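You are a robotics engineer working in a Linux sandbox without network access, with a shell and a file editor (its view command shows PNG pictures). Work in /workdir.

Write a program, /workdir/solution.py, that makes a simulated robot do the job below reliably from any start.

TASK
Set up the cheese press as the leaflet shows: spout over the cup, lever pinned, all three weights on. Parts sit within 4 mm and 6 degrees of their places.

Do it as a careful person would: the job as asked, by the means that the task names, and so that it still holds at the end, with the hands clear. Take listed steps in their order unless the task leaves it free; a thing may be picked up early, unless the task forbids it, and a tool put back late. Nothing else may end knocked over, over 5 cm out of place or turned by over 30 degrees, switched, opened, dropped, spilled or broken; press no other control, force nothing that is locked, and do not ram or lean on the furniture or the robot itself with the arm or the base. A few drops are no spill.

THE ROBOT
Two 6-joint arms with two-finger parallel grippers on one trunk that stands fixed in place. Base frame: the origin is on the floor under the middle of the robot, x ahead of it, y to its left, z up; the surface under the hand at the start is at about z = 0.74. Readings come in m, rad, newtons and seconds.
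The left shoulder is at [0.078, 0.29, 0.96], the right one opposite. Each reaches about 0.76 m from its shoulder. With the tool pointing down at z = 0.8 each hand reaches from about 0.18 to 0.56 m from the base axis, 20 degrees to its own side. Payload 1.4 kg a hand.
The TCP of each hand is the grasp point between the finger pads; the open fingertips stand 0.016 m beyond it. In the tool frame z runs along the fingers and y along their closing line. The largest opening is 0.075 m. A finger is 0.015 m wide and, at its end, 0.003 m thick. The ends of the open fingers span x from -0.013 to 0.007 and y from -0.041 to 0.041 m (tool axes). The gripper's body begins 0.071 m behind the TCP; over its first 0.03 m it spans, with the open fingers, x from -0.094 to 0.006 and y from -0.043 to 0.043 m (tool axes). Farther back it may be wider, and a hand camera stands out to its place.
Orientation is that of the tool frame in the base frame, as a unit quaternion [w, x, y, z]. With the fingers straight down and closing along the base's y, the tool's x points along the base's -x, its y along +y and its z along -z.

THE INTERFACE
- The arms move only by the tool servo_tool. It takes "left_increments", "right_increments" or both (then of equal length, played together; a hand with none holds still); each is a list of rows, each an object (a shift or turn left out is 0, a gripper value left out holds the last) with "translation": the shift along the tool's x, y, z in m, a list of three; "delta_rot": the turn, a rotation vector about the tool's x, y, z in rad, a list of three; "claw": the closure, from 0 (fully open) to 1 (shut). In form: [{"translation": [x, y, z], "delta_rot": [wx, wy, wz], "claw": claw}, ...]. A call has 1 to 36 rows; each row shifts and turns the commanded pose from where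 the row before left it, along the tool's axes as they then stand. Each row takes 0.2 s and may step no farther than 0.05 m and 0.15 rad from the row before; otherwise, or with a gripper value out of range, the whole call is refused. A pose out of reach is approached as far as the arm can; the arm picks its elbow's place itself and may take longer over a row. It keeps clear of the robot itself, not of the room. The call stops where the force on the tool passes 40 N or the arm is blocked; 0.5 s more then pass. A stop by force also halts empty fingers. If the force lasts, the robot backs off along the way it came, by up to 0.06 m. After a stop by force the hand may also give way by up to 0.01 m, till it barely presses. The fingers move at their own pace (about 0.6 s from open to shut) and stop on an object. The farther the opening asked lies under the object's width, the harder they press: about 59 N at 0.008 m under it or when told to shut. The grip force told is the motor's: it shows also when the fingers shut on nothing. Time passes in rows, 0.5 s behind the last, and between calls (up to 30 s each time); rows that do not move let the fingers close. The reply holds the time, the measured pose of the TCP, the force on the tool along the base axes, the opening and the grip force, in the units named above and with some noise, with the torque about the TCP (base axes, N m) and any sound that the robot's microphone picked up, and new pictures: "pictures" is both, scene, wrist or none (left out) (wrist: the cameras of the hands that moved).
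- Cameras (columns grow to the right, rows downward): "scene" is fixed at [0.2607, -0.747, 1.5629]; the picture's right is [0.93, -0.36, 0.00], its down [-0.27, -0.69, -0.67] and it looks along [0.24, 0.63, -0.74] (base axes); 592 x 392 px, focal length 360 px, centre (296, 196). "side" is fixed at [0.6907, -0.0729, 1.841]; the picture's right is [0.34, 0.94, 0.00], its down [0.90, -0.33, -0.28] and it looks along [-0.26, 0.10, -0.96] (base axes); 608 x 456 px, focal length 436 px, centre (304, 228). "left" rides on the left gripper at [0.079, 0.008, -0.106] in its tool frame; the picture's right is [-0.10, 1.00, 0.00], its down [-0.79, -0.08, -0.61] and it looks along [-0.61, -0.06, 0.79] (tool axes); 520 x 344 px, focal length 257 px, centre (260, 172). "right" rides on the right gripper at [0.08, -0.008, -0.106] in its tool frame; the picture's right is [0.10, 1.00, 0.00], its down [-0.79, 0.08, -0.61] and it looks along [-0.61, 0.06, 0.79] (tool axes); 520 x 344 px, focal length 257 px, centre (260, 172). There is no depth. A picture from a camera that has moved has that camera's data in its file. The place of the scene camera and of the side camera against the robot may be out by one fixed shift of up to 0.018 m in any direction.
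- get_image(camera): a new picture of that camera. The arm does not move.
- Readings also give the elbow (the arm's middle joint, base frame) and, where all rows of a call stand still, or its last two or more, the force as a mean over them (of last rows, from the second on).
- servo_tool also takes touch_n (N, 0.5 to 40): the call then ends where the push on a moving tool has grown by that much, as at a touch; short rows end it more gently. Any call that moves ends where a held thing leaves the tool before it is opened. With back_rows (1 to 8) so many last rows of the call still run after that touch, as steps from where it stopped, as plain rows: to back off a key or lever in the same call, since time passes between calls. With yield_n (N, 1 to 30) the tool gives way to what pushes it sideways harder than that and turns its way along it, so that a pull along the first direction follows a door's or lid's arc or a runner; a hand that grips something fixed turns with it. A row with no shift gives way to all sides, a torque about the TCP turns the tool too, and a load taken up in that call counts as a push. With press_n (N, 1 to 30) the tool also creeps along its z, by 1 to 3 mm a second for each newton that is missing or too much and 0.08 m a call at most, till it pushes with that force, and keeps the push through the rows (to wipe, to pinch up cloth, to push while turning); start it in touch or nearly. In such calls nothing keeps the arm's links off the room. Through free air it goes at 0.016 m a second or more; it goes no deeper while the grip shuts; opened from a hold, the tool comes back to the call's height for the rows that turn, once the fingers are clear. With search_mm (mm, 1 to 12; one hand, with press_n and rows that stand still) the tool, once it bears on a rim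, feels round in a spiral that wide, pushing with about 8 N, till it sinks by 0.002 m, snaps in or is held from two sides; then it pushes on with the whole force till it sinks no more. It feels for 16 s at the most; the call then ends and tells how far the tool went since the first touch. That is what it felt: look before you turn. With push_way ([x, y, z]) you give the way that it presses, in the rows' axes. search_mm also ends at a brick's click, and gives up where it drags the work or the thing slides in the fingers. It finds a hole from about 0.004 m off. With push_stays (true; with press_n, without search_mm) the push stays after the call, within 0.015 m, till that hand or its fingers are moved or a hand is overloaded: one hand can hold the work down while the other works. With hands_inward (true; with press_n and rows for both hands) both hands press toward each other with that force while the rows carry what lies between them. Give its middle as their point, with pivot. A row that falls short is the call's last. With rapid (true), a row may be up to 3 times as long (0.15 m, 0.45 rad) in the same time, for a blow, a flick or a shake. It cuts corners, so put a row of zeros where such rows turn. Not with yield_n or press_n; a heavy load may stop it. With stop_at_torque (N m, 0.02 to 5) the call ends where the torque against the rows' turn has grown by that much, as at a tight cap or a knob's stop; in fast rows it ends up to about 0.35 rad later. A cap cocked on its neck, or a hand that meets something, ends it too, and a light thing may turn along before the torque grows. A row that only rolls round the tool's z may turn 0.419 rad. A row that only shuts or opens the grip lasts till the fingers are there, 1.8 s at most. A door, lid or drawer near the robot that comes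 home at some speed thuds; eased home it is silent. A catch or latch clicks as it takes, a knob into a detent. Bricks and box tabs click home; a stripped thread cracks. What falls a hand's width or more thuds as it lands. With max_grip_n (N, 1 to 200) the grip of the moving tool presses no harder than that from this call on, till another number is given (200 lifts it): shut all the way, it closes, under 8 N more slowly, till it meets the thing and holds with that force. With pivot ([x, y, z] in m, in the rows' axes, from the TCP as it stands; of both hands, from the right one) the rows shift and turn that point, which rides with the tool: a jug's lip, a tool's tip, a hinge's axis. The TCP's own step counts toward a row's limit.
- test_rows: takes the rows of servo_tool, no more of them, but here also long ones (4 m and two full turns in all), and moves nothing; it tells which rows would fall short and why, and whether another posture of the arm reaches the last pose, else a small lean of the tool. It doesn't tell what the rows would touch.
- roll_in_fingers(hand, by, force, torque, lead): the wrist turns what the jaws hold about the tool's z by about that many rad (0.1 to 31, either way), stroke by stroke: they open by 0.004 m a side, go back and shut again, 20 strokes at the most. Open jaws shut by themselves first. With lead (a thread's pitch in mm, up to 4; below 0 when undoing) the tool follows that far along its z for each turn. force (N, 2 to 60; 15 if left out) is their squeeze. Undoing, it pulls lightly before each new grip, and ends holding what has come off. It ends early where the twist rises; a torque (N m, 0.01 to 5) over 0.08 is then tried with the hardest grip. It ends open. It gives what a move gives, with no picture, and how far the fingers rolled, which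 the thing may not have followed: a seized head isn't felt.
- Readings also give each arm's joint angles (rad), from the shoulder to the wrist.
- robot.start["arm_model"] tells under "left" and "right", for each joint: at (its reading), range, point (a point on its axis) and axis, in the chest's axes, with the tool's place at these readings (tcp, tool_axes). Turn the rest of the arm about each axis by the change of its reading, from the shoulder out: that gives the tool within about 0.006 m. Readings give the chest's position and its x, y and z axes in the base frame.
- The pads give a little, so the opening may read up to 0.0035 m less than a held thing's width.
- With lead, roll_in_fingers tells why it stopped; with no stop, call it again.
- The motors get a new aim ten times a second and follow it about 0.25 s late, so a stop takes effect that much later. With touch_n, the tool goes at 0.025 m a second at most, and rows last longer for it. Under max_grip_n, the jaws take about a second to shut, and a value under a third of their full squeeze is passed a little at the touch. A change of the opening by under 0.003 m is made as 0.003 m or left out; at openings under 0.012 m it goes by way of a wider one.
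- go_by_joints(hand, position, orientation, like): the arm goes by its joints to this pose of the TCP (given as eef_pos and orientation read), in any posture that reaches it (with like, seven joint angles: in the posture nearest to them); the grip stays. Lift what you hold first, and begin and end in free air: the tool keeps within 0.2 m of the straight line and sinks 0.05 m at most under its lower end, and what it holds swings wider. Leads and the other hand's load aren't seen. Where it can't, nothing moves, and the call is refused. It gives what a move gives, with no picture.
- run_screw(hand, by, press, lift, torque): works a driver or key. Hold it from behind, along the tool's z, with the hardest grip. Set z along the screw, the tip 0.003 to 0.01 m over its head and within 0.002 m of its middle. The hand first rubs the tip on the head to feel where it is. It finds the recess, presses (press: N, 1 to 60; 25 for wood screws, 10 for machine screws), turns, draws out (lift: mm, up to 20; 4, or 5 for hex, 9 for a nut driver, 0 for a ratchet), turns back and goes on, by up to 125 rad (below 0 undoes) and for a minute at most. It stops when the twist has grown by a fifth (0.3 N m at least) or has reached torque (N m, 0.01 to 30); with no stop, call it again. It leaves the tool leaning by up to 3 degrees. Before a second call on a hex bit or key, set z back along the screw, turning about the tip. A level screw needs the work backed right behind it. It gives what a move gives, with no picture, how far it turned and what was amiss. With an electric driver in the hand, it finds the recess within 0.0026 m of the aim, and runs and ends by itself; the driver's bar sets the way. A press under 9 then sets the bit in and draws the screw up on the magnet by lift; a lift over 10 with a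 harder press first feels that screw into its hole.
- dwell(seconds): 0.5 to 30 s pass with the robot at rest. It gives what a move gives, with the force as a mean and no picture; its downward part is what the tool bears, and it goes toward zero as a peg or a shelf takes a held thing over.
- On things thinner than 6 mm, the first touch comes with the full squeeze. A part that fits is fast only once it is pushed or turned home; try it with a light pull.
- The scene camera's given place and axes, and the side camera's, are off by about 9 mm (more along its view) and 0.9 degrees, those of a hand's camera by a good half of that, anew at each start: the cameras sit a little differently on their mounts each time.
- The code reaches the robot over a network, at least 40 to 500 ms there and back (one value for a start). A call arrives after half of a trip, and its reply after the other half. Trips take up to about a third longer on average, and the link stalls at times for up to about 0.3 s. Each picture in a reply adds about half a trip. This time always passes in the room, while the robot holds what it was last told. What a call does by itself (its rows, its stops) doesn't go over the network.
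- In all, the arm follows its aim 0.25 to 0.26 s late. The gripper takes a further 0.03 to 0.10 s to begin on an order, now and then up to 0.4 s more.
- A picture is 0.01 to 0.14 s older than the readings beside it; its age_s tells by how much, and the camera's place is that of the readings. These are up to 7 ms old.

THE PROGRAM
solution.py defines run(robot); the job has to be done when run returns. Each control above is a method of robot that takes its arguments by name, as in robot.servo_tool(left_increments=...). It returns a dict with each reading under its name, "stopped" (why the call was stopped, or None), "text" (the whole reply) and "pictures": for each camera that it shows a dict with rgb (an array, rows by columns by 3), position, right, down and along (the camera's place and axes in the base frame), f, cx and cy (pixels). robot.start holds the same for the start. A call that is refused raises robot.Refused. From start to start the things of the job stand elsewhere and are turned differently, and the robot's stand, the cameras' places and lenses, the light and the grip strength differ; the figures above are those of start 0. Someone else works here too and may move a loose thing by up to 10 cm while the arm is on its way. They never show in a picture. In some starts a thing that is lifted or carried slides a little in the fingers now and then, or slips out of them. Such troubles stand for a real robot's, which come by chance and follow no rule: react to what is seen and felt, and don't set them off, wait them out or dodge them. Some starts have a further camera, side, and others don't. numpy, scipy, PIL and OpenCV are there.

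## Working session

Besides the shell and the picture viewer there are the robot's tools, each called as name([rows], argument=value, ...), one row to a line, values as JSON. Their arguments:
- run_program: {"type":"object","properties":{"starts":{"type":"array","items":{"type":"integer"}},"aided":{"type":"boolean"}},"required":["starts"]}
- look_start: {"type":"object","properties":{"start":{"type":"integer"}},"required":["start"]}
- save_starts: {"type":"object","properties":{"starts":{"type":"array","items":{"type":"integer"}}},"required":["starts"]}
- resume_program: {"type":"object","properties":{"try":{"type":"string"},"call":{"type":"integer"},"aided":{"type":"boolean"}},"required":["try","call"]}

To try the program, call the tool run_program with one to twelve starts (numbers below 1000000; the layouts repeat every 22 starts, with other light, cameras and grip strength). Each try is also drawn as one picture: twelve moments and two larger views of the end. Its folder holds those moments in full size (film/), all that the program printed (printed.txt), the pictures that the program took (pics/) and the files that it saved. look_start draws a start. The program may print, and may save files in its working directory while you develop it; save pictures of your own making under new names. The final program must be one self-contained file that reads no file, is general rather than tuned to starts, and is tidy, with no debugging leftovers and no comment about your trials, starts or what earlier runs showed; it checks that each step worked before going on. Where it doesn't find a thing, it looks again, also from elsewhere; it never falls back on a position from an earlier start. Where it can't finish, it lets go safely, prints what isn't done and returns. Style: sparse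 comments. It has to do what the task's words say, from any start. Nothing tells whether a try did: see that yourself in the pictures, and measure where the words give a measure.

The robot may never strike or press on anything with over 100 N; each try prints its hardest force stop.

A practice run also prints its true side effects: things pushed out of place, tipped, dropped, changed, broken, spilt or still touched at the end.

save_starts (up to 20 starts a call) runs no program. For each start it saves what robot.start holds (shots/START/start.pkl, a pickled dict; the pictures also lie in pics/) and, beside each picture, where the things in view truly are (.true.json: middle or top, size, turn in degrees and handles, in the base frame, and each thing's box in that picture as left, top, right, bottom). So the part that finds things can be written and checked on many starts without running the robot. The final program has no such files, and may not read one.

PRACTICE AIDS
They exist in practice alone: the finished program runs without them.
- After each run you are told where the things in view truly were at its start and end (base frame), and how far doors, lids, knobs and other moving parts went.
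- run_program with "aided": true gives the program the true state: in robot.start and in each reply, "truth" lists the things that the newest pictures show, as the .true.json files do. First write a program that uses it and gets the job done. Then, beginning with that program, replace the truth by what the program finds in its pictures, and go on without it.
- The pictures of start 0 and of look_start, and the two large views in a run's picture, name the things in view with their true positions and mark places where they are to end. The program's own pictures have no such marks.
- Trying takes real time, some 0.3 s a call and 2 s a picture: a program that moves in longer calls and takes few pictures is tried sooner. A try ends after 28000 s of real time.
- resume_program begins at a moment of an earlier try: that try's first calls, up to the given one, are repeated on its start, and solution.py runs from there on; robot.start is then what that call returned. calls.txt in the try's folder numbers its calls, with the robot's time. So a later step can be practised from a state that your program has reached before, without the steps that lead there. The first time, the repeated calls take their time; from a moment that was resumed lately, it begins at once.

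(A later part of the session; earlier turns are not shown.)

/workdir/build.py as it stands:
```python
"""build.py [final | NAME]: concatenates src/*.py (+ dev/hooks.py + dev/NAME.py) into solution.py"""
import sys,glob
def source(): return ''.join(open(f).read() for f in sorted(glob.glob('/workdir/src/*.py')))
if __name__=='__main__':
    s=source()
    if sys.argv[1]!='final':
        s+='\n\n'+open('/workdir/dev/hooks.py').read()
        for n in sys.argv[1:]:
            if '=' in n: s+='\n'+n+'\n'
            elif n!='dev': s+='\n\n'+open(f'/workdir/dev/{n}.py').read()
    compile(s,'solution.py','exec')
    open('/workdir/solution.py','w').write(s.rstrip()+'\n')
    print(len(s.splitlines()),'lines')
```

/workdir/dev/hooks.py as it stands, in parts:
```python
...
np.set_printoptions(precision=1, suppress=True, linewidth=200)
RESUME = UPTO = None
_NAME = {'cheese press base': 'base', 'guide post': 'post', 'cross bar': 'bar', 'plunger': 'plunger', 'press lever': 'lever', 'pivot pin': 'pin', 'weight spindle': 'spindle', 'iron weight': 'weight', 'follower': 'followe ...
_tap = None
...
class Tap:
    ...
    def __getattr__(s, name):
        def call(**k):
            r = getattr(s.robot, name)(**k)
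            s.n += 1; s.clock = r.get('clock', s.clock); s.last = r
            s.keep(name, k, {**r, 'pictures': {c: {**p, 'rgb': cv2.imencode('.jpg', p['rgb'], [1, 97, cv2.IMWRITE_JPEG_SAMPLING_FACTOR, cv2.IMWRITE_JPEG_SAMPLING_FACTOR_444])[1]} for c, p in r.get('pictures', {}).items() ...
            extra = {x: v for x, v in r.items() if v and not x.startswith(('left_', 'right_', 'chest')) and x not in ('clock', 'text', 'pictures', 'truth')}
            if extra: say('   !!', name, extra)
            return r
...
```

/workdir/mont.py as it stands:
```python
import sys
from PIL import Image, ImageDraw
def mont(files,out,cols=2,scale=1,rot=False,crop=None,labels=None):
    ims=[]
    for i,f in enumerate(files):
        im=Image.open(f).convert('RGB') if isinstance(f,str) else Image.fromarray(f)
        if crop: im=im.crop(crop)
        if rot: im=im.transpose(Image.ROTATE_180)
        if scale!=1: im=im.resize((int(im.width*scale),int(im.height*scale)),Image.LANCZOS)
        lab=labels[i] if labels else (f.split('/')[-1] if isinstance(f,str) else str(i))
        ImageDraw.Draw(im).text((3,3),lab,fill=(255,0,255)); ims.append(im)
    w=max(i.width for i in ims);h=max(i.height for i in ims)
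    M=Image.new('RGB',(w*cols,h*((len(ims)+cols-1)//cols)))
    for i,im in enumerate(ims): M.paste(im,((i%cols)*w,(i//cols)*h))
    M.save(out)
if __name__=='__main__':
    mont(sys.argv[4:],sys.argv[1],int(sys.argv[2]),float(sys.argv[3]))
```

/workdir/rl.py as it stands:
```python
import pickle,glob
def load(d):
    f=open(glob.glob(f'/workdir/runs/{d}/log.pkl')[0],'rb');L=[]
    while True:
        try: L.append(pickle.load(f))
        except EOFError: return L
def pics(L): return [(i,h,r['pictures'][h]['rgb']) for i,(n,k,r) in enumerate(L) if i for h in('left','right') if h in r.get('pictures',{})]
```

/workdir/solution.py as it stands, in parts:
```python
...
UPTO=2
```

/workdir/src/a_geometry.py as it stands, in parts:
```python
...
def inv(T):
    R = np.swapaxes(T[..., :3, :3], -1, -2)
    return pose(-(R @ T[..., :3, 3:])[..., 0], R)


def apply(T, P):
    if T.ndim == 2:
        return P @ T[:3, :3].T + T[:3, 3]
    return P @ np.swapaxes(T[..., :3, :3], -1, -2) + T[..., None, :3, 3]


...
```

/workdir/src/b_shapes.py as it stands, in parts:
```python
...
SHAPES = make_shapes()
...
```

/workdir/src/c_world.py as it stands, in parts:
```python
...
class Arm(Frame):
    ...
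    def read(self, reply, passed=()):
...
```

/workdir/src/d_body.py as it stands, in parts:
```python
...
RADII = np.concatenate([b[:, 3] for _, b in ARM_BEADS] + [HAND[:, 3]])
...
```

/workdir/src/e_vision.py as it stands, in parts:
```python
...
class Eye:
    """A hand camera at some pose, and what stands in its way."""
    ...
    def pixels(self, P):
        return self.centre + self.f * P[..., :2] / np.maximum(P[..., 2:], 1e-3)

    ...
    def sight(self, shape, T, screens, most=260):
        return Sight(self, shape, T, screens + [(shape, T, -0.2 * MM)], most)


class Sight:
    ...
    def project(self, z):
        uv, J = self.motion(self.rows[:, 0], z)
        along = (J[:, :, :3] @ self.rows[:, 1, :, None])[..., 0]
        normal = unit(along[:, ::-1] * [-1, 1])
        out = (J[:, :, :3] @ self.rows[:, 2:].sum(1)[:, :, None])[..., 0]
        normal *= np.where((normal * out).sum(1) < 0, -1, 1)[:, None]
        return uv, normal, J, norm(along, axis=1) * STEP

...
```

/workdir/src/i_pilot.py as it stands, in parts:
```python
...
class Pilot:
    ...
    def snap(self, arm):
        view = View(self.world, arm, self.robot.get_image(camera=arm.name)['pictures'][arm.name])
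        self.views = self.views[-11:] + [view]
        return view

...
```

```bash
cd /workdir; cat src/j_job.py
```

```text
# ------------------------------------------------------------------ the job

class Step:
    """Where a part belongs on its support, how deep it goes in and with how much play; in mm."""

    def __init__(self, name, support, at, depth, play, marks=((0, 0, 0),), way=-Z, squeeze=200):
        self.name, self.support, self.at, self.way, self.squeeze = name, support, shift(*at), way, squeeze
        self.depth, self.play, self.marks = depth * MM, play * MM, np.array(marks) * MM


STEPS = [
    Step('cup', 'base', (0, -113, 5.5), 4.2, 2.0, squeeze=14),
    Step('pan', 'base', (0, 0, 47.6), 7, 1.1),
    Step('mold', 'pan', (0, 0, 2.9), 6, 1.1),
    Step('follower', 'mold', (0, 0, 35.4), 23.4, 3),
    Step('post', 'base', (90, 0, 24.6), 23, 0.7, [(0, -17, 0), (0, 17, 0)]),
    Step('bar', 'base', (0, 0, 139.7), 68.3, 1.5, [(-90, 0, 0), (90, 0, 0)]),
    Step('plunger', 'bar', (0, 0, -20.3), 38.3, 0.7, [(-10, 0, 0), (10, 0, 0)]),
    Step('lever', 'base', (56, 0, 174), 33, 1.2, [(-146, 0, 0), (34, 0, 0)]),
    Step('pin', 'base', (-90, -8.3, 187), 41.5, 1.2, [(0, 33, 0)], Y),
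    Step('spindle', 'lever', (145, 0, 1), 19, 0.7),
    *[Step(f'weight {n + 1}', 'spindle', (0, 0, 22 + 15 * n), 58 - 15 * n, 2) for n in range(3)]]
HOVER = 0.022


class Job(Pilot):
    def seat(self, step, gap=0.0):
        return self.world.things[step.support].pose @ pose(-gap * step.way) @ step.at

    def misfit(self, thing, step):
        """How far, and by what angle, a part is from its place."""
        off = inv(self.seat(step)) @ thing.pose
        axis = 1 if thing.kind == 'pin' else 2
        turn = math.acos(min(off[axis, axis], 1)) if len(thing.turns) > 2 else turn_of(off @ thing.turns).min()
        centre = np.zeros(3) if thing.kind == 'pan' else thing.shape.middle
        return norm(apply(off, centre) - centre), turn

    def take(self, arm, thing, berth, squeeze):
        """Goes round a thing, watching it on the way, and grips it."""
        def target(gap):
            return thing.pose @ pose(gap * berth.way) @ berth.grip

        planned, seen = target(0), False
        self.travel(arm, arm.solve(target(STANDOFF)), berth.opening)
        for gap, within in ((0.02, 3 * MM), (0, 1.3 * MM)):
            seen |= thing in self.look(arm, thing)
            off = twist_of(inv(planned) @ target(0))
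            if not thing.known or norm(off[:3]) > 7 * MM or norm(off[3:]) > 9 * DEG:
                if gap == 0:
                    self.glide(arm, pose(planned[:3, :3] @ inv(berth.grip)[:3, :3] @ berth.way * STANDOFF) @ planned)
                raise Trouble('it has moved')
            if not seen:
                thing.known = bool(thing.holder)
                raise Trouble('it is not to be seen')
            self.bring(arm, target(gap), within)
        self.grip(arm, 0, max_grip_n=squeeze)
        if not -5.5 * MM < arm.width - berth.width < 4 * MM:
            self.let_go(arm, berth, thing.pose)
            thing.unsettle(5, 5)
            raise Trouble('the grip is amiss')

    def hold(self, arm, thing, berth):
        """Takes in that the thing is now centred between this hand's fingers."""
        thing.attach(arm)
        thing.local = thing.local @ berth.grip @ inv(berth.held)
        thing.loosen(spread((1, 2.5, 1), (2.5, 2, 2.5)), arm.tool)
        A = adjoint(berth.held)
        slack_y = 1.5 if berth.width < 6 * MM else 0.4
        self.world.assume(thing, arm, arm.tool @ inv(berth.held), A @ spread((8, slack_y, 8), (3 * slack_y, 20, 3 * slack_y)) @ A.T)
        arm.held, arm.gripped, thing.fitted = thing, arm.width, False

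    def let_go(self, arm, berth, T):
        """Opens the fingers and draws them back from a thing at the pose T."""
        self.grip(arm, berth.opening, max_grip_n=200)
        self.glide(arm, pose(T[:3, :3] @ berth.way * STANDOFF) @ arm.tool)

    def watch_load(self, arm):
        thing = arm.held
        if arm.width < arm.gripped - 4 * MM or thing not in self.look(arm, thing, self.world.base):
            raise Trouble('it is not seen in the hand')

    def spot(self, arm, thing, step, T):
        """Brings the free hand's camera to where it best sees the part meet its support."""
        world, worker = self.world, thing.holder
        support, marks = world.things[step.support], apply(T, step.marks)
        lateral = np.eye(3) - np.outer(*[support.pose[:3, :3] @ step.way] * 2)

        def information(eye):
            total = []
            for mark in marks:
                doubt = 0
                for each in (thing, support):
                    sight = eye.sight(each.shape, each.pose, eye.screens(each), 200)
                    A = sight.rates(np.zeros(6))[2][:, :3] @ each.pose[:3, :3].T * MM
                    weight = sight.weight * np.exp(-(norm(apply(each.pose, sight.rows[:, 0]) - mark, axis=1) / 0.045) ** 2)
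                    doubt = doubt + np.linalg.inv(A.T @ (A * weight[:, None]) + 0.01 * np.eye(3))
                total.append(np.linalg.inv(doubt))
            return np.array(total)

        own = information(Eye(world, worker, worker.tool, worker.width)) + 0.5 * np.eye(3)
        path = worker.solve(np.array([self.seat(step, gap) for gap in (0, step.depth / 2)]) @ inv(self.seat(step)) @ T @ inv(thing.local))
        path = path[slack(path) > 0]
        beads = body_beads(worker.frames(path), WIDEST).reshape(-1, 3)
        return self.view_from(
            arm, viewpoints(arm, marks, 0.15, 0.34),
            lambda eye, _: 1 / np.trace(lateral @ np.linalg.inv(own + information(eye)).sum(0)),
            (beads, np.tile(RADII, len(path))) if len(path) else None)

    def fit(self, arm, thing, step, berth):
        """Lowers or pushes the held part into its place."""
        world, turn = self.world, berth.grip @ thing.local
        support, other = world.things[step.support], world.other(arm)

        def target(gap, offset=np.zeros(3)):
            return self.seat(step, gap) @ pose(offset) @ turn @ inv(thing.local)

        def gap_now():
            return -(apply(inv(self.seat(step) @ turn) @ thing.pose, step.marks) - step.marks).mean(0) @ step.way

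        def observe():
            support.unsettle((0.15, 0.15, 0.05), (0.02, 0.02, 0.05))
            self.watch_load(arm)
            if watched:
                self.look(other, thing, support)

        self.park(other)
        self.travel(arm, arm.solve(target(step.depth + HOVER)))
        self.watch_load(arm)
        watched = step.play < 1.6 * MM and self.spot(other, thing, step, self.seat(step, step.depth) @ turn)
        way = support.pose[:3, :3] @ step.way
        lateral = np.eye(3) - 0.75 * np.outer(way, way)
        for attempt in range(12):
            offset = np.cross(step.way, world.random.normal(0, 0.5 * step.play, 3)) * (attempt > 2)
            self.bring(arm, target(step.depth + 7 * MM), 2 * MM, apply(thing.local, step.marks), 2)
            observe()
            self.bring(arm, target(step.depth + 3.5 * MM, offset), 0.5 * step.play, apply(thing.local, step.marks), 5, lateral)
            for gap in step.depth - np.array([1, 5, 9]) * MM:
                self.glide(arm, target(gap, offset), 0, 2.5 * MM)
                if gap_now() < step.depth - min(3.5 * MM, 0.55 * step.depth):
                    break
            else:
                continue
            break
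        else:
            self.glide(arm, target(step.depth + HOVER))
            raise Trouble('it does not go in')
        while gap > -5 * MM:
            gap = max(gap - 8 * MM, -5 * MM)
            self.glide(arm, target(gap), 0, 4 * MM)
            if gap_now() - gap > 11 * MM:
                break
        observe()
        if gap_now() > 3 * MM:
            self.glide(arm, target(step.depth + HOVER))
            raise Trouble('it jams')
        self.glide(arm, arm.tool, 0)
        self.set_free(arm, thing, berth, self.seat(step), world.base)
        for each in (arm, other)[:1 + watched]:
            self.look(each, thing, support)

    def set_free(self, arm, thing, berth, T, parent=None):
        thing.attach(parent)
        thing.unsettle(1, 1.5)
        arm.held = None
        self.let_go(arm, berth, T)

    def put_down(self, arm, thing, T, berth):
        """Sets the held thing on the table at the pose T."""
        turn = berth.grip @ thing.local
        self.travel(arm, arm.solve(shift(z=35) @ T @ berth.grip))
        self.watch_load(arm)
        self.bring(arm, shift(z=8) @ T @ turn @ inv(thing.local), 2 * MM)
        self.glide(arm, shift(z=-3) @ T @ turn @ inv(thing.local), 0, 4 * MM)
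        self.glide(arm, arm.tool, 0)
        self.set_free(arm, thing, berth, T)
        lay_down(thing, 2)
        self.look(arm, thing)

    def hand_over(self, giver, thing, move, squeeze):
        taker = self.world.other(giver)
        self.travel(giver, giver.solve(move.at @ inv(thing.local)))
        self.watch_load(giver)
        self.take(taker, thing, move.second, squeeze)
        T = thing.pose
        self.grip(giver, move.berth.opening, max_grip_n=200)
        giver.held = None
        self.hold(taker, thing, move.second)
        self.let_go(giver, move.berth, T)
        self.park(giver)

    def advance(self, thing, step):
        """Makes the next move that brings a part nearer to its place."""
        world, seat = self.world, self.seat(step)
        carry = -(seat[:3, :3] @ step.way) * (step.depth + HOVER)
        lift = carry if norm(thing.pose[:3, 3] - seat[:3, 3]) < step.depth + 0.01 else 0.045 * UP
        move = plan(thing, seat, carry, lift)
        arm = move.arm
        self.park(world.other(arm))
        if not thing.holder:
            self.take(arm, thing, move.first, step.squeeze)
            self.hold(arm, thing, move.first)
            self.glide(arm, pose(lift) @ arm.tool, 0.5, 0.01)
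            self.watch_load(arm)
        elif move.kind == 'relay':
            self.put_down(arm, thing, move.at, move.berth)
        elif move.kind == 'handover':
            self.hand_over(arm, thing, move, step.squeeze)
        else:
            self.fit(arm, thing, step, move.berth)
            far, turn = self.misfit(thing, step)
            thing.fitted = far < 2 * MM + step.play and turn < 4.5 * DEG
            if not thing.fitted:
                raise Trouble('it is not in its place')
            level = self.seat(step) @ thing.turns[turn_of(inv(thing.pose) @ self.seat(step) @ thing.turns).argmin()]
            if thing.kind not in ('pin', 'lever'):
                world.assume(thing, world.base, level, spread((step.play / MM,) * 2 + (1,), (0.5, 0.5, 90)))

    def mount(self, step):
        thing, troubles = self.world.things[step.name], 0
        for _ in range(20):
            try:
                for needed in (self.world.base, thing):
                    if not needed.known:
                        self.seek(needed, needed.middle if needed.middle[2] > 0.7 else None)
                self.advance(thing, step)
            except Trouble as trouble:
                self.recover(thing, trouble)
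                troubles += 1
            if thing.fitted or troubles > 7:
                break
        return thing.fitted

    def recover(self, thing, trouble):
        arm = thing.holder
        if arm and arm.width < arm.gripped - 4 * MM:
            thing.attach(None)
            arm.held, thing.known = None, False

    def assemble(self):
        for step in STEPS:
            if not self.world.things[step.name].fitted and not self.mount(step):
                print('Not done:', step.name)
                return


def run(robot):
    job = Job(robot)
    job.survey()
    job.assemble()
```

```bash
cd /workdir; cat dv.py S.py | head -60; python - <<'E'
import re
s=open('dev/hooks.py').read()
s=s.replace("and x not in ('clock', 'text', 'pictures', 'truth')}","and x not in ('clock', 'text', 'pictures', 'truth') and 'allow a turn' not in x}")
open('dev/hooks.py','w').write(s)
E
grep -v '!!' runs/008_start0/log.txt | tail -75 | cut -c1-170; ls runs/008_start0 | head -20
```

```text
from S import *
from rl import *
from mont import mont
import time
NAME={'cheese press base':'base','guide post':'post','cross bar':'bar','plunger':'plunger','press lever':'lever','pivot pin':'pin','weight spindle':'spindle','iron weight':'weight','follower':'follower','whey cup':'cup','curd mold':'mold','drip pan':'pan'}
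def true_poses(things):
    out={};n=0
    for t in sorted(things,key=lambda t:t['centre'][1]):
        k=NAME.get(t['name'])
        if not k: continue
        R=rot(2,t['yaw']*DEG)@rot(1,t['tilt']*DEG);sh=SHAPES[k]
        T=pose(t['centre'])@R@pose(-sh.middle)
        if not t['tilt'] and k!='pin' and abs(T[2,3]-0.74)<0.0016: T[2,3]=0.74
        if k=='weight': n+=1;k+=f' {n}'
        out[k]=T,t['tilt']
    return out
def overlay(view,things,scale=2,beads=False,dots=True):
    im=cv2.resize(view.rgb,None,fx=scale,fy=scale,interpolation=cv2.INTER_CUBIC)
    for t in things:
        s=view.sight(t.shape,t.pose,view.screens(t),most=500)
        if len(s.rows):
            for (u,v),r in zip((s.project(np.zeros(6))[0]+.5)*scale-.5,s.rim): cv2.circle(im,(int(u*16),int(v*16)),15,(0,255,255) if r else (255,0,255),-1,cv2.LINE_AA,4)
    if beads:
        for T in view.fingers:
            for so in FINGER.solids:
                for u,v in view.pixels(apply(inv(view.pose)@T,so.rows[:,0]))*scale: cv2.circle(im,(int(u),int(v)),1,(0,255,0),-1)
    return np.ascontiguousarray(im[::-1,::-1])

PAL=np.array([(0,130,0),(230,200,130),(230,40,20),(255,230,0),(0,0,0),(255,255,255),(0,0,255),(110,50,30),(130,130,130)],np.uint8)
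import sys,types,glob
for _f in sorted(glob.glob('/workdir/src/*.py')): exec(compile(open(_f).read(),_f,'exec'))
np.set_printoptions(precision=2,suppress=True,linewidth=170)
  43   96.8   find weight 1 True [ 267.5 -264.4  747.5] tilt 0 (0.5 -14.4 -0.5) 1.38/0.94 1.20/0.80 1.01/0.61 
  43   96.8   find weight 2 True [ 253.5 -164.6  747.5] tilt 0 (1.5 -12.6 -0.5) 1.20/0.78 1.18/0.80 0.59/0.28 
  43   96.8   find weight 3 True [ 280.1 -444.7  747.5] tilt 0 (-0.9 -14.7 -0.5) 1.21/0.80 0.54/0.24 0.52/0.22 
  43   96.8   find plunger True [ 582.5 -432.9  780. ] tilt 0 (1.5 -15.9 0.0) 1.02/0.58 0.56/0.28 
  43   96.8   find pin True [261.9  44.6 749. ] tilt 0 (2.9 -12.4 -0.0) 1.30/0.68 0.90/0.35 0.68/0.10 
  43   96.8   find spindle True [ 571.9 -123.1  780. ] tilt 0 (3.9 -15.1 -0.0) 1.27/0.67 0.74/0.23 0.74/0.23 
  43   96.8 STEP cup
  43   96.8   plan cup: fit cost 0.8 left (0.268 0.135 0.769) pitch 15 
  43   96.8   TAKE cup left
  44  111.5     travel left (0.262 0.146 0.824) pitch 15 
  45  111.5     look l bas:80(2.5 -10.3 -0.2) cup:69(1.6 -10.3 -0.0) fol:79(2.0 -11.4 -0.4) pin:76(1.9 -10.2 -0.1) 
  46  113.1       glide l off [ 0.   1.4 -0.2  2.2  0.2  4.4] lag [-0.4 -0.6 -1.1] F [-1.   0.3  0.5] 
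  47  113.1     look l bas:76(2.9 -10.5 -0.1) cup:70(2.0 -10.4 -0.0) fol:81(2.3 -11.5 -0.4) bar:80(2.2 -13.0 -0.1) lev:91(2.5 -9.8 -0.1) pin:85(2.1 -10.3 -0.0) 
  48  114.4       glide l off [-0.8  0.2 -1.2  3.4  3.5 -2.6] lag [ 0.3 -0.5  0.1] F [-0.3  1.1  0.2] 
  49  115.4       glide l off [-0.9  0.3 -1.6  0.9  1.1 -1.3] lag [ 1.  -0.7  1.3] F [-0.5  0.7 -2.2] 
  50  116.3       glide l off [-1.3  0.3 -1.3  1.7  4.9 -2.8] lag [ 2.  -1.1  2.1] F [-0.2  0.7 -1.5] 
  51  117.3       glide l off [-0.4 -0.2 -0.2  1.2  3.5 -2.1] lag [ 1.8 -1.1  1.8] F [ 0.1 -1.3 -0.7] 
  52  119.7     grip left 0.0 -> 53.1 mm 11 N 
  53  121.5       glide l off [-0.4  0.4 -0.4  4.8  5.6 -1.7] lag [ 1.9 -1.6  2.2] F [ 0.9  0.5 -1.3] 
  54  121.5     look l bas:76(3.1 -10.5 -0.1) cup:73(3.5 -12.2 -1.2) fol:82(2.2 -11.3 -0.4) lev:94(2.4 -9.9 -0.1) pin:51(2.1 -10.3 -0.0) 
  54  121.5   plan cup: fit cost 0.3 left (0.270 0.132 0.814) pitch 15 
  54  121.5   FIT cup left
  55  127.2     travel left (0.374 0.074 0.803) pitch 14 
  56  127.2     look l bas:81(2.9 -10.3 -0.1) lea:88 rac:69 cup:65(3.6 -10.5 -0.3) fol:51(2.2 -11.0 -0.4) lev:92(2.9 -10.5 -0.1) 
  57  128.7       glide l off [ 0.5 -0.7  0.6 -0.   2.3 -2.9] lag [-0.1  1.2 -1.8] F [ 0.2 -0.6 -0.2] 
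  58  128.7     look l bas:81(2.9 -10.3 -0.0) lea:87 rac:66 cup:70(3.8 -10.2 -0.7) fol:48(2.2 -11.0 -0.4) lev:90(3.0 -10.7 -0.2) 
  59  129.9       glide l off [ 0.5  0.6 -0.2  0.1 -6.1  4.3] lag [-0.2  0.8 -1.4] F [-0.2  0.6  0. ] 
  60  131.1       glide l off [-0.3  1.1 -0.6  4.6  0.9  4.4] lag [ 0.2 -0.2 -0.8] F [-1.3  0.9  0.7] 
  61  132.2       glide l off [-0.2  0.9  1.1  5.3  2.   3.8] lag [ 0.3  0.3 -2.6] F [-1.4  1.1  0.7] 
  62  133.4       glide l off [-0.2  0.8  5.1  5.5  2.2  3.8] lag [ 0.1  0.  -6.5] F [-2.   1.8  2.9] 
  63  133.4     look l bas:79(2.8 -10.3 -0.0) lea:91 rac:66 cup:63(2.7 -10.5 -0.2) fol:51(2.2 -11.0 -0.4) lev:86(3.0 -10.9 -0.2) 
  64  134.7       glide l off [-0.3 -0.3  0.2  1.7 -1.5  0.6] lag [ 0.4  1.3 -1.6] F [-2.2  2.6  2.7] 
  65  135.8     grip left 75.0 -> 74.9 mm 0 N 
  66  137.4       glide l off [-2.   1.2 -3.7  4.8  7.6  2.7] lag [ 1.9 -0.6  2.3] F [ 0.1  0.1 -0.6] 
  67  137.4     look l bas:82(2.7 -10.1 -0.0) lea:88 rac:68 cup:70(1.1 -10.3 0.4) fol:84(2.1 -10.9 -0.4) lev:90(3.1 -10.8 -0.3) 
  67  137.4   misfit cup 2.7 mm 1.6 deg 
  67  137.4 DONE cup
  67  137.4 STEP pan
  67  137.4   plan pan: fit cost 2.2 left (0.325 0.332 0.762) pitch 0 
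  67  137.4   TAKE pan left
  68  144.8     travel left (0.327 0.332 0.818) pitch 1 
  69  144.8     look l bas:79(2.3 -9.6 -0.1) pan:75(2.4 -9.1 -0.3) 
  70  146.4       glide l off [-1.   1.6  0.4 -0.1 -2.8  4.1] lag [-0.2 -1.3 -0.7] F [0.  0.6 0.2] 
  71  146.4     look l bas:71(2.2 -9.6 -0.1) pan:75(2.4 -9.1 -0.3) 
  72  147.6       glide l off [ 0.5  0.7  0.6 -0.1  5.1 -1. ] lag [-1.  -1.8 -1.2] F [ 0.1 -0.2  0.6] 
  73  148.8     grip left 0.0 -> 3.6 mm 59 N 
  74  150.6       glide l off [-6.  -1.3 -5.2  0.4 21.2 -2.1] lag [ 5.1 -0.4  4. ] F [ 0.2  0.5 -2.4] 
  75  150.6     look l bas:77(2.3 -9.6 -0.1) pan:73(1.8 -8.8 -0.1) 
  75  150.6   plan pan: fit cost 1.4 left (0.321 0.328 0.802) pitch 1 
  75  150.6   FIT pan left
  76  158.7     travel left (0.431 0.051 0.837) pitch 1 
  77  158.7     look l bas:76(2.3 -10.0 -0.2) lea:92 cup:76(1.5 -10.4 -0.4) pan:79(2.9 -9.7 -0.2) fol:72(1.8 -10.5 -0.2) bar:81(2.1 -11.1 -0.1) 
  78  163.9     travel right (0.480 -0.124 0.872) pitch 29 
  79  165.0       glide l off [-0.5 -0.7 -0.6 -2.5  7.2  2.5] lag [0.8 2.4 0.5] F [ 0.9 -0.9 -0.7] 
  80  165.0     look l bas:73(2.3 -10.0 -0.2) lea:98 cup:76(1.4 -10.4 -0.4) pan:79(3.1 -9.6 0.0) fol:69(1.7 -10.5 -0.1) bar:76(2.0 -11.0 -0.2) 
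  81  165.0     look r bas:87(2.8 -10.8 -0.2) lea:94 rac:68 cup:60(1.9 -11.1 -0.4) pan:63(3.5 -10.2 0.0) spi:68(2.3 -11.3 -0.0) 
  82  166.4       glide l off [ 0.5  0.3  0.4 -5.2 -1.4 -2.7] lag [ 0.1  1.9 -0.1] F [-0.8 -0.6 -0.7] 
  83  167.4       glide l off [-0.8  1.9 -1.4  2.4  2.6 -3.6] lag [1.3 0.4 1.4] F [-1.   0.2 -0.9] 
  84  168.4       glide l off [ 1.2 -0.1 -1.2 -0.9 -2.2  1.8] lag [0.4 1.9 2.2] F [ 3.8 -3.3 -1.2] 
  85  169.3       glide l off [-0.5  1.  -2.1  2.   5.2  0.2] lag [0.8 0.2 3.9] F [-0.3 -0.3 -1.6] 
  86  170.3       glide l off [-0.2  1.2 -1.5  3.7  4.2  0.2] lag [ 1.  -0.6  4.8] F [-1.5  0.8 -1.5] 
  87  171.5       glide l off [ 1.1  0.1  1.9 -1.1 -2.5  0.4] lag [-0.   0.   2.4] F [ 1.4 -0.5 -1.5] 
  88  172.7       glide l off [ 0.6  0.3  2.8 -1.5 -3.2  1.7] lag [ 0.5 -0.2  1.6] F [-0.2  1.3 -1.1] 
  89  173.8       glide l off [ 0.1  0.5  3.9 -2.2 -2.7  1.7] lag [ 0.7 -0.8  0.5] F [-0.4  0.6 -0.6] 
  90  174.8       glide l off [ 0.5  0.1  6.  -3.2 -4.8  2.2] lag [ 0.4 -0.1 -1.6] F [0.9 0.9 0.3] 
  91  174.8     look l bas:72(2.8 -10.9 -0.2) lea:95 cup:76(1.9 -11.2 -0.4) pan:76(2.9 -11.2 -0.1) fol:66(2.1 -11.1 -0.1) bar:77(2.2 -11.6 -0.2) 
  92  174.8     look r bas:87(2.9 -10.9 -0.2) lea:82 rac:62 pan:61(3.1 -11.2 0.0) lev:91(3.5 -11.5 -0.3) spi:73(2.1 -11.3 -0.0) 
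  93  176.2       glide l off [-0.1  0.4  0.4  1.1  0.5 -0.8] lag [ 0.7 -1.   4. ] F [ 1.  -0.6 -1. ] 
  94  177.4     grip left 35.6 -> 35.6 mm 0 N 
  95  178.9       glide l off [ 0.9 -0.4 -1.5  2.6 -0.1 -0.1] lag [0.1 0.3 6. ] F [-0.9 -0.7 -1. ] 
  96  178.9     look l bas:78(2.8 -10.9 -0.1) lea:95 cup:73(2.0 -11.2 -0.4) pan:80(2.9 -11.1 -0.3) fol:73(2.2 -11.1 -0.1) bar:86(2.3 -11.7 -0.2) 
  97  178.9     look r bas:86(2.9 -10.9 -0.1) lea:86 rac:67 pan:70(3.0 -11.1 -0.3) lev:92(3.6 -11.5 -0.3) spi:70(2.1 -11.3 -0.0) 
  97  178.9   misfit pan 1.2 mm 0.3 deg 
  97  178.9 DONE pan
  97  178.9 END cpu 18
calls.txt
ck_43.pkl
ck_67.pkl
film
film.png
log.pkl
log.txt
pics
printed.txt
solution.py
```

```bash
cd /workdir; python - <<'E'
s=open('dev/hooks.py').read()
s=s.replace("RESUME = UPTO = None","RESUME = UPTO = None\nLIMIT = 1500")
s=s.replace("            r = getattr(s.robot, name)(**k)\n","            if s.clock > LIMIT: raise SystemExit\n            r = getattr(s.robot, name)(**k)\n")
open('dev/hooks.py','w').write(s)
E
cat > lv.py <<'E'
"""lv.py RUN_startS call[,call..] [b] [crop=x0,y0,x1,y1]: pictures of a dev run with the estimated edges"""
from S import *
import pickle
from mont import mont
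def records(d):
    f=open(f'/workdir/runs/{d}/log.pkl','rb')
    while True:
        try: yield pickle.load(f)
        except Exception: return
def picture(p): return {**p,'rgb':cv2.imdecode(p['rgb'],1) if p['rgb'].ndim<3 else p['rgb']}
def draw(p,st,name,scale=2,beads=False,dots=True):
    im=cv2.resize(p['rgb'],None,fx=scale,fy=scale,interpolation=cv2.INTER_CUBIC)
    e=Eye.__new__(Eye); e.f,e.centre,e.size=p['f'],np.array([p['cx'],p['cy']])-.5,np.array(p['rgb'].shape[1::-1])
    if st and dots:
        k=int(name=='right'); e.pose=st['cam']; e.beads=st['beads'][1-k]
        things={n:(SHAPES[n.split()[0]],T) for n,T in st['things'].items()}
        for n,(sh,T) in things.items():
            s=e.sight(sh,T,[(a,b,3e-4) for m,(a,b) in things.items() if m!=n],500)
            if len(s.rows):
                for (u,v),r in zip((s.project(np.zeros(6))[0]+.5)*scale-.5,s.rim): cv2.circle(im,(int(u*16),int(v*16)),13,(0,255,255) if r else (255,0,255),-1,cv2.LINE_AA,4)
        if beads:
            C=apply(inv(e.pose),e.beads)
            for c,(u,v),r in zip(C,e.pixels(C)*scale,RADII):
                if c[2]>.04: cv2.circle(im,(int(u),int(v)),int(scale*e.f*r/c[2]),(255,255,0),1)
    return np.ascontiguousarray(im[::-1,::-1])
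def shots(d,calls):
    out={}
    for r in records(d):
        if r[0] in calls:
            if r[1]=='get_image': out[r[0]]=[r[2]['camera'],picture(r[3]['pictures'][r[2]['camera']]),None]
            elif r[1]=='look' and r[0] in out: out[r[0]][2]=r[3]
    return out
if __name__=='__main__':
    calls=[int(c) for c in sys.argv[2].split(',')]; opt=sys.argv[3:]
    crop=next((eval(o[5:]) for o in opt if o.startswith('crop=')),None); scale=next((float(o[2:]) for o in opt if o.startswith('s=')),1.5)
    ims=[]
    for n,(name,p,st) in shots(sys.argv[1],calls).items():
        im=draw(p,st,name,scale,'b' in opt,'raw' not in opt)
        if crop: im=np.ascontiguousarray(im[int(crop[1]*scale):int(crop[3]*scale),int(crop[0]*scale):int(crop[2]*scale)])
        cv2.putText(im,f'{n} {name}',(5,18),0,.6,(255,255,0),2); ims.append(im)
    cols=next((int(o[2:]) for o in opt if o.startswith('c=')),min(2,len(ims)))
    ims+=[0*ims[0]]*(-len(ims)%cols)
    cv2.imwrite('/workdir/v/lv.png',np.vstack([np.hstack(ims[i:i+cols]) for i in range(0,len(ims),cols)])[...,::-1])
E
cat > lg.sh <<'E'
#!/bin/bash
# lg.sh RUN [starts]: short story of a dev run
for d in /workdir/runs/$1_start${2:-*}; do echo "== $(basename $d)"; grep -E 'STEP|TROUBLE|FAILED|END|MISLAID|SEEK|!!|Error|misfit|PUT_DOWN|HAND_OVER' $d/log.txt | awk '{if($3=="STEP"){printf "\n%s@%s/%d ",$4,$1,$2}else{n=$1;$1="";$2="";gsub(/ +/," ");printf "|%s%s", n, substr($0,1,70)}}' | cut -c1-${W:-420}; echo; done
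E
chmod +x lg.sh; export OMP_NUM_THREADS=1 OPENBLAS_NUM_THREADS=1; python lv.py 008_start0 80,81 b; python build.py dev LIMIT=850
```

```text
2113 lines
```

View /workdir/v/lv.png

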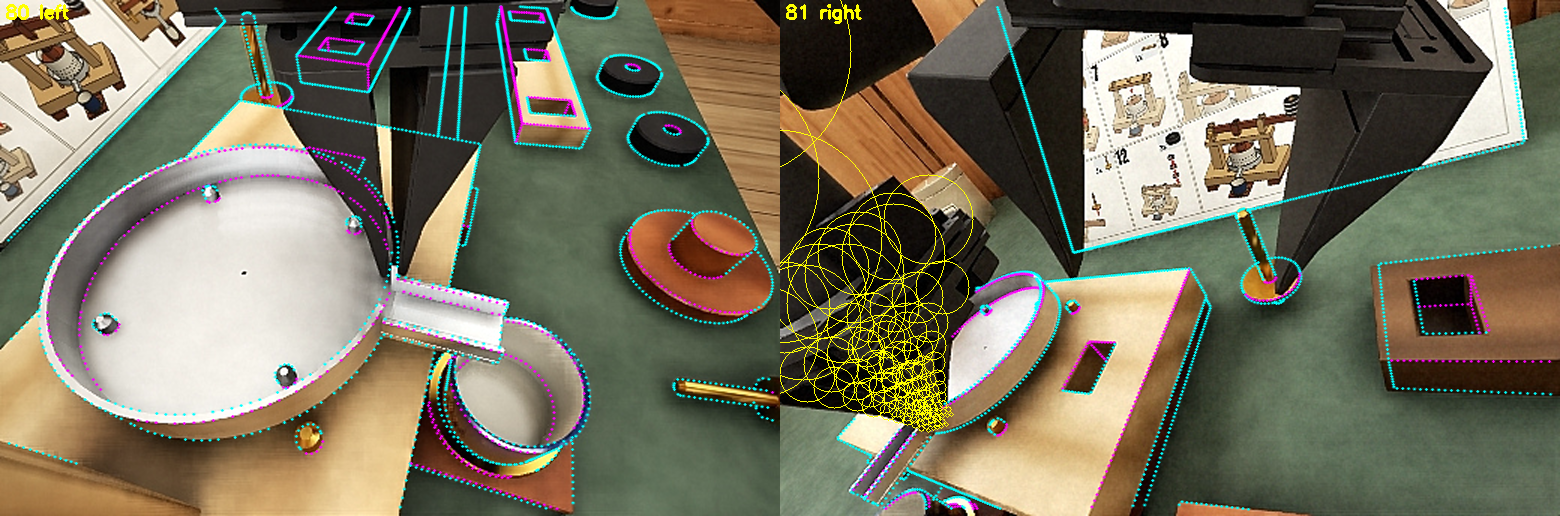

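run_program(starts=[0,1,3,5], aided=true)

```text
start 0: the program ran to its end; ended at 850 s after 640 calls; force stops 0; side effects: press plunger is still touched; picture: runs/009_start0/film.png
truly, at the start (base frame, m): cheese press base middle [0.456, 0.08, 0.844], turned -93.0 degrees; whey cup middle [0.269, 0.141, 0.757], turned 34.0 degrees; drip pan middle [0.362, 0.351, 0.75], turned -96.0 degrees; curd mold middle [0.565, 0.394, 0.77], turned -19.0 degrees; follower middle [0.263, -0.025, 0.757], turned -35.0 degrees; guide post middle [0.659, -0.431, 0.831], turned -35.0 degrees; cross bar middle [0.355, -0.249, 0.749], turned -84.0 degrees; plunger middle [0.581, -0.417, 0.78], turned 13.0 degrees; press lever middle [0.431, -0.242, 0.75], turned -86.0 degrees; pivot pin middle [0.259, 0.057, 0.749], turned -86.0 degrees; weight spindle middle [0.568, -0.108, 0.78], turned 150.0 degrees; iron weight middle [0.252, -0.152, 0.748], turned -16.0 degrees; iron weight middle [0.267, -0.25, 0.748], turned -92.0 degrees; iron weight middle [0.281, -0.43, 0.748], turned -65.0 degrees
truly, at the end (base frame, m): cheese press base middle [0.456, 0.08, 0.844], turned -93.0 degrees; whey cup middle [0.373, 0.085, 0.763], turned 60.0 degrees; drip pan middle [0.469, 0.078, 0.798], turned -93.0 degrees; curd mold middle [0.489, 0.077, 0.822], turned -57.0 degrees; follower middle [0.49, 0.077, 0.847], turned -6.0 degrees; guide post middle [0.483, -0.012, 0.857], turned 87.0 degrees; cross bar middle [0.488, 0.078, 0.889], turned -93.0 degrees; plunger middle [0.488, 0.08, 0.96], turned 87.0 degrees; press lever middle [0.431, -0.242, 0.75], turned -86.0 degrees; pivot pin middle [0.259, 0.057, 0.749], turned -86.0 degrees; weight spindle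 middle [0.568, -0.108, 0.78], turned 150.0 degrees; iron weight middle [0.252, -0.152, 0.748], turned -16.0 degrees; iron weight middle [0.267, -0.25, 0.748], turned -92.0 degrees; iron weight middle [0.281, -0.43, 0.748], turned -65.0 degrees; leaflet middle [0.776, -0.06, 0.873], turned -86.0 degrees

start 1: the program ran to its end; ended at 241 s after 135 calls; force stops 0; side effects: none; picture: runs/009_start1/film.png
truly, at the start (base frame, m): cheese press base middle [0.533, 0.123, 0.844], turned -86.0 degrees; whey cup middle [0.333, 0.263, 0.757], turned -60.0 degrees; drip pan middle [0.362, 0.412, 0.75], turned 162.0 degrees; curd mold middle [0.515, 0.338, 0.77], turned 10.0 degrees; follower middle [0.319, 0.055, 0.757], turned 102.0 degrees; guide post middle [0.662, -0.091, 0.831], turned -5.0 degrees; cross bar middle [0.413, -0.184, 0.749], turned -90.0 degrees; plunger middle [0.308, -0.302, 0.78], turned -169.0 degrees; press lever middle [0.491, -0.217, 0.75], turned -86.0 degrees; pivot pin middle [0.531, 0.437, 0.749], turned -59.0 degrees; weight spindle middle [0.392, -0.374, 0.78], turned 156.0 degrees; iron weight middle [0.313, -0.216, 0.748], turned 26.0 degrees; iron weight middle [0.68, -0.241, 0.748], turned 10.0 degrees; iron weight middle [0.305, -0.417, 0.748], turned 84.0 degrees
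truly, at the end (base frame, m): cheese press base middle [0.533, 0.123, 0.844], turned -86.0 degrees; whey cup middle [0.451, 0.115, 0.763], turned -48.0 degrees; drip pan middle [0.545, 0.123, 0.798], turned -87.0 degrees; curd mold middle [0.503, 0.305, 0.77], turned -5.0 degrees; follower middle [0.319, 0.055, 0.757], turned 102.0 degrees; guide post middle [0.662, -0.091, 0.831], turned -5.0 degrees; cross bar middle [0.413, -0.184, 0.749], turned -90.0 degrees; plunger middle [0.308, -0.302, 0.78], turned -169.0 degrees; press lever middle [0.491, -0.217, 0.75], turned -86.0 degrees; pivot pin middle [0.531, 0.437, 0.749], turned -59.0 degrees; weight spindle middle [0.392, -0.374, 0.78], turned 156.0 degrees; iron weight middle [0.313, -0.216, 0.748], turned 26.0 degrees; iron weight middle [0.68, -0.241, 0.748], turned 10.0 degrees; iron weight middle [0.305, -0.417, 0.748], turned 84.0 degrees; leaflet middle [0.819, 0.064, 0.873], turned -85.0 degrees
Not done: mold

start 3: the program ran to its end; ended at 851 s after 622 calls; force stops 0; side effects: press bar is still touched; picture: runs/009_start3/film.png
truly, at the start (base frame, m): cheese press base middle [0.494, 0.16, 0.844], turned -90.0 degrees; whey cup middle [0.305, 0.264, 0.757], turned -96.0 degrees; drip pan middle [0.42, 0.449, 0.75], turned 159.0 degrees; curd mold middle [0.593, 0.442, 0.77], turned -89.0 degrees; follower middle [0.305, 0.013, 0.757], turned 44.0 degrees; guide post middle [0.656, 0.059, 0.831], turned -109.0 degrees; cross bar middle [0.41, -0.253, 0.749], turned 104.0 degrees; plunger middle [0.59, -0.032, 0.78], turned -86.0 degrees; press lever middle [0.49, -0.182, 0.75], turned -90.0 degrees; pivot pin middle [0.397, 0.225, 0.749], turned -107.0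 degrees; weight spindle middle [0.688, -0.246, 0.78], turned -78.0 degrees; iron weight middle [0.307, 0.182, 0.748], turned 96.0 degrees; iron weight middle [0.29, -0.349, 0.748], turned 84.0 degrees; iron weight middle [0.558, -0.364, 0.748], turned 70.0 degrees
truly, at the end (base frame, m): cheese press base middle [0.494, 0.16, 0.844], turned -90.0 degrees; whey cup middle [0.411, 0.16, 0.763], turned -79.0 degrees; drip pan middle [0.506, 0.159, 0.798], turned -89.0 degrees; curd mold middle [0.525, 0.16, 0.822], turned -132.0 degrees; follower middle [0.527, 0.16, 0.847], turned 83.0 degrees; guide post middle [0.525, 0.07, 0.857], turned -91.0 degrees; cross bar middle [0.523, 0.158, 0.965], turned 90.0 degrees; plunger middle [0.59, -0.032, 0.78], turned -86.0 degrees; press lever middle [0.49, -0.182, 0.75], turned -90.0 degrees; pivot pin middle [0.397, 0.225, 0.749], turned -107.0 degrees; weight spindle middle [0.688, -0.246, 0.78], turned -78.0 degrees; iron weight middle [0.307, 0.182, 0.748], turned 96.0 degrees; iron weight middle [0.29, -0.349, 0.748], turned 84.0 degrees; iron weight middle [0.558, -0.364, 0.748], turned 70.0 degrees; leaflet middle [0.802, 0.072, 0.873], turned -91.0 degrees

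start 5: the program ran to its end; ended at 850 s after 531 calls; force stops 0; side effects: press post is still touched; picture: runs/009_start5/film.png
truly, at the start (base frame, m): cheese press base middle [0.46, -0.02, 0.844], turned -93.0 degrees; whey cup middle [0.289, 0.08, 0.757], turned -78.0 degrees; drip pan middle [0.35, 0.277, 0.75], turned -154.0 degrees; curd mold middle [0.577, 0.266, 0.77], turned -70.0 degrees; follower middle [0.274, -0.135, 0.757], turned 103.0 degrees; guide post middle [0.519, -0.533, 0.831], turned -108.0 degrees; cross bar middle [0.377, -0.379, 0.749], turned -96.0 degrees; plunger middle [0.614, 0.034, 0.78], turned 167.0 degrees; press lever middle [0.453, -0.362, 0.75], turned -85.0 degrees; pivot pin middle [0.221, 0.094, 0.749], turned 2.0 degrees; weight spindle middle [0.601, -0.228, 0.78], turned 77.0 degrees; iron weight middle [0.261, -0.305, 0.748], turned -103.0 degrees; iron weight middle [0.303, -0.557, 0.748], turned 45.0 degrees; iron weight middle [0.28, -0.419, 0.748], turned 113.0 degrees
truly, at the end (base frame, m): cheese press base middle [0.46, -0.02, 0.844], turned -93.0 degrees; whey cup middle [0.38, -0.017, 0.763], turned -30.0 degrees; drip pan middle [0.473, -0.021, 0.798], turned -93.0 degrees; curd mold middle [0.494, -0.021, 0.822], turned -102.0 degrees; follower middle [0.495, -0.022, 0.847], turned 79.0 degrees; guide post middle [0.487, -0.111, 0.885], turned -93.0 degrees; cross bar middle [0.377, -0.379, 0.749], turned -96.0 degrees; plunger middle [0.614, 0.034, 0.78], turned 167.0 degrees; press lever middle [0.453, -0.362, 0.75], turned -85.0 degrees; pivot pin middle [0.221, 0.094, 0.749], turned 2.0 degrees; weight spindle middle [0.601, -0.228, 0.78], turned 77.0 degrees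; iron weight middle [0.261, -0.305, 0.748], turned -103.0 degrees; iron weight middle [0.303, -0.557, 0.748], turned 45.0 degrees; iron weight middle [0.28, -0.419, 0.748], turned 113.0 degrees; leaflet middle [0.795, -0.035, 0.873], turned -92.0 degrees
```

```bash
cd /workdir; W=900 ./lg.sh 009
```

```text
== 009_start0

cup@43/96 |45 MISLAID cup|45 TROUBLE cup: it has moved|45 SEEK cup|72 misfit cup 2.4 mm 0.4 deg
pan@72/152 |126 misfit pan 2.1 mm 0.3 deg
mold@126/217 |170 misfit mold 1.7 mm 0.2 deg
follower@170/275 |194 misfit follower 1.8 mm 0.7 deg
post@194/311 |228 TROUBLE post: it jams|286 TROUBLE post: it jams|368 misfit post 1.7 mm 1.3 deg
bar@368/507 |408 misfit bar 0.3 mm 0.8 deg
plunger@408/571 |444 TROUBLE plunger: it jams|489 TROUBLE plunger: it jams|512 TROUBLE plunger: it jams|546 TROUBLE plunger: it jams|569 TROUBLE plunger: it jams|593 TROUBLE plunger: it jams|638 TROUBLE plunger: it jams|640 END cpu 52

== 009_start1

cup@43/96 |65 misfit cup 2.5 mm 0.3 deg
pan@65/143 |111 misfit pan 2.1 mm 1.4 deg
mold@111/205 |121 !! servo_tool {'stopped': 'stopped in row 4 (left hand): the held thi|121 TROUBLE mold: stopped in row 4 (left hand): the held thing left the t|123 TROUBLE mold: it is not seen in the hand|125 TROUBLE mold: it is not seen in the hand|127 TROUBLE mold: it is not seen in the hand|129 TROUBLE mold: it is not seen in the hand|131 TROUBLE mold: it is not seen in the hand|133 TROUBLE mold: it is not seen in the hand|135 TROUBLE mold: it is not seen in the hand|135 FAILED mold|135 END cpu 30

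== 009_start3

cup@43/99 |45 MISLAID cup|45 TROUBLE cup: it has moved|45 SEEK cup|68 misfit cup 1.8 mm 0.3 deg
pan@68/151 |110 misfit pan 1.2 mm 0.7 deg
mold@110/211 |154 misfit mold 2.7 mm 0.7 deg
follower@154/273 |182 misfit follower 2.1 mm 0.5 deg
post@182/316 |182 SEEK post|355 TROUBLE post: it does not go in|473 misfit post 2.7 mm 0.7 deg
bar@473/662 |482 HAND_OVER bar left|617 TROUBLE bar: it jams|622 END cpu 60

== 009_start5

cup@43/111 |154 misfit cup 2.6 mm 1.0 deg
pan@154/281 |200 misfit pan 2.1 mm 0.3 deg
mold@200/363 |231 misfit mold 2.3 mm 0.0 deg
follower@231/422 |256 misfit follower 2.7 mm 0.2 deg
post@256/470 |413 TROUBLE post: it does not go in|531 END cpu 35
```

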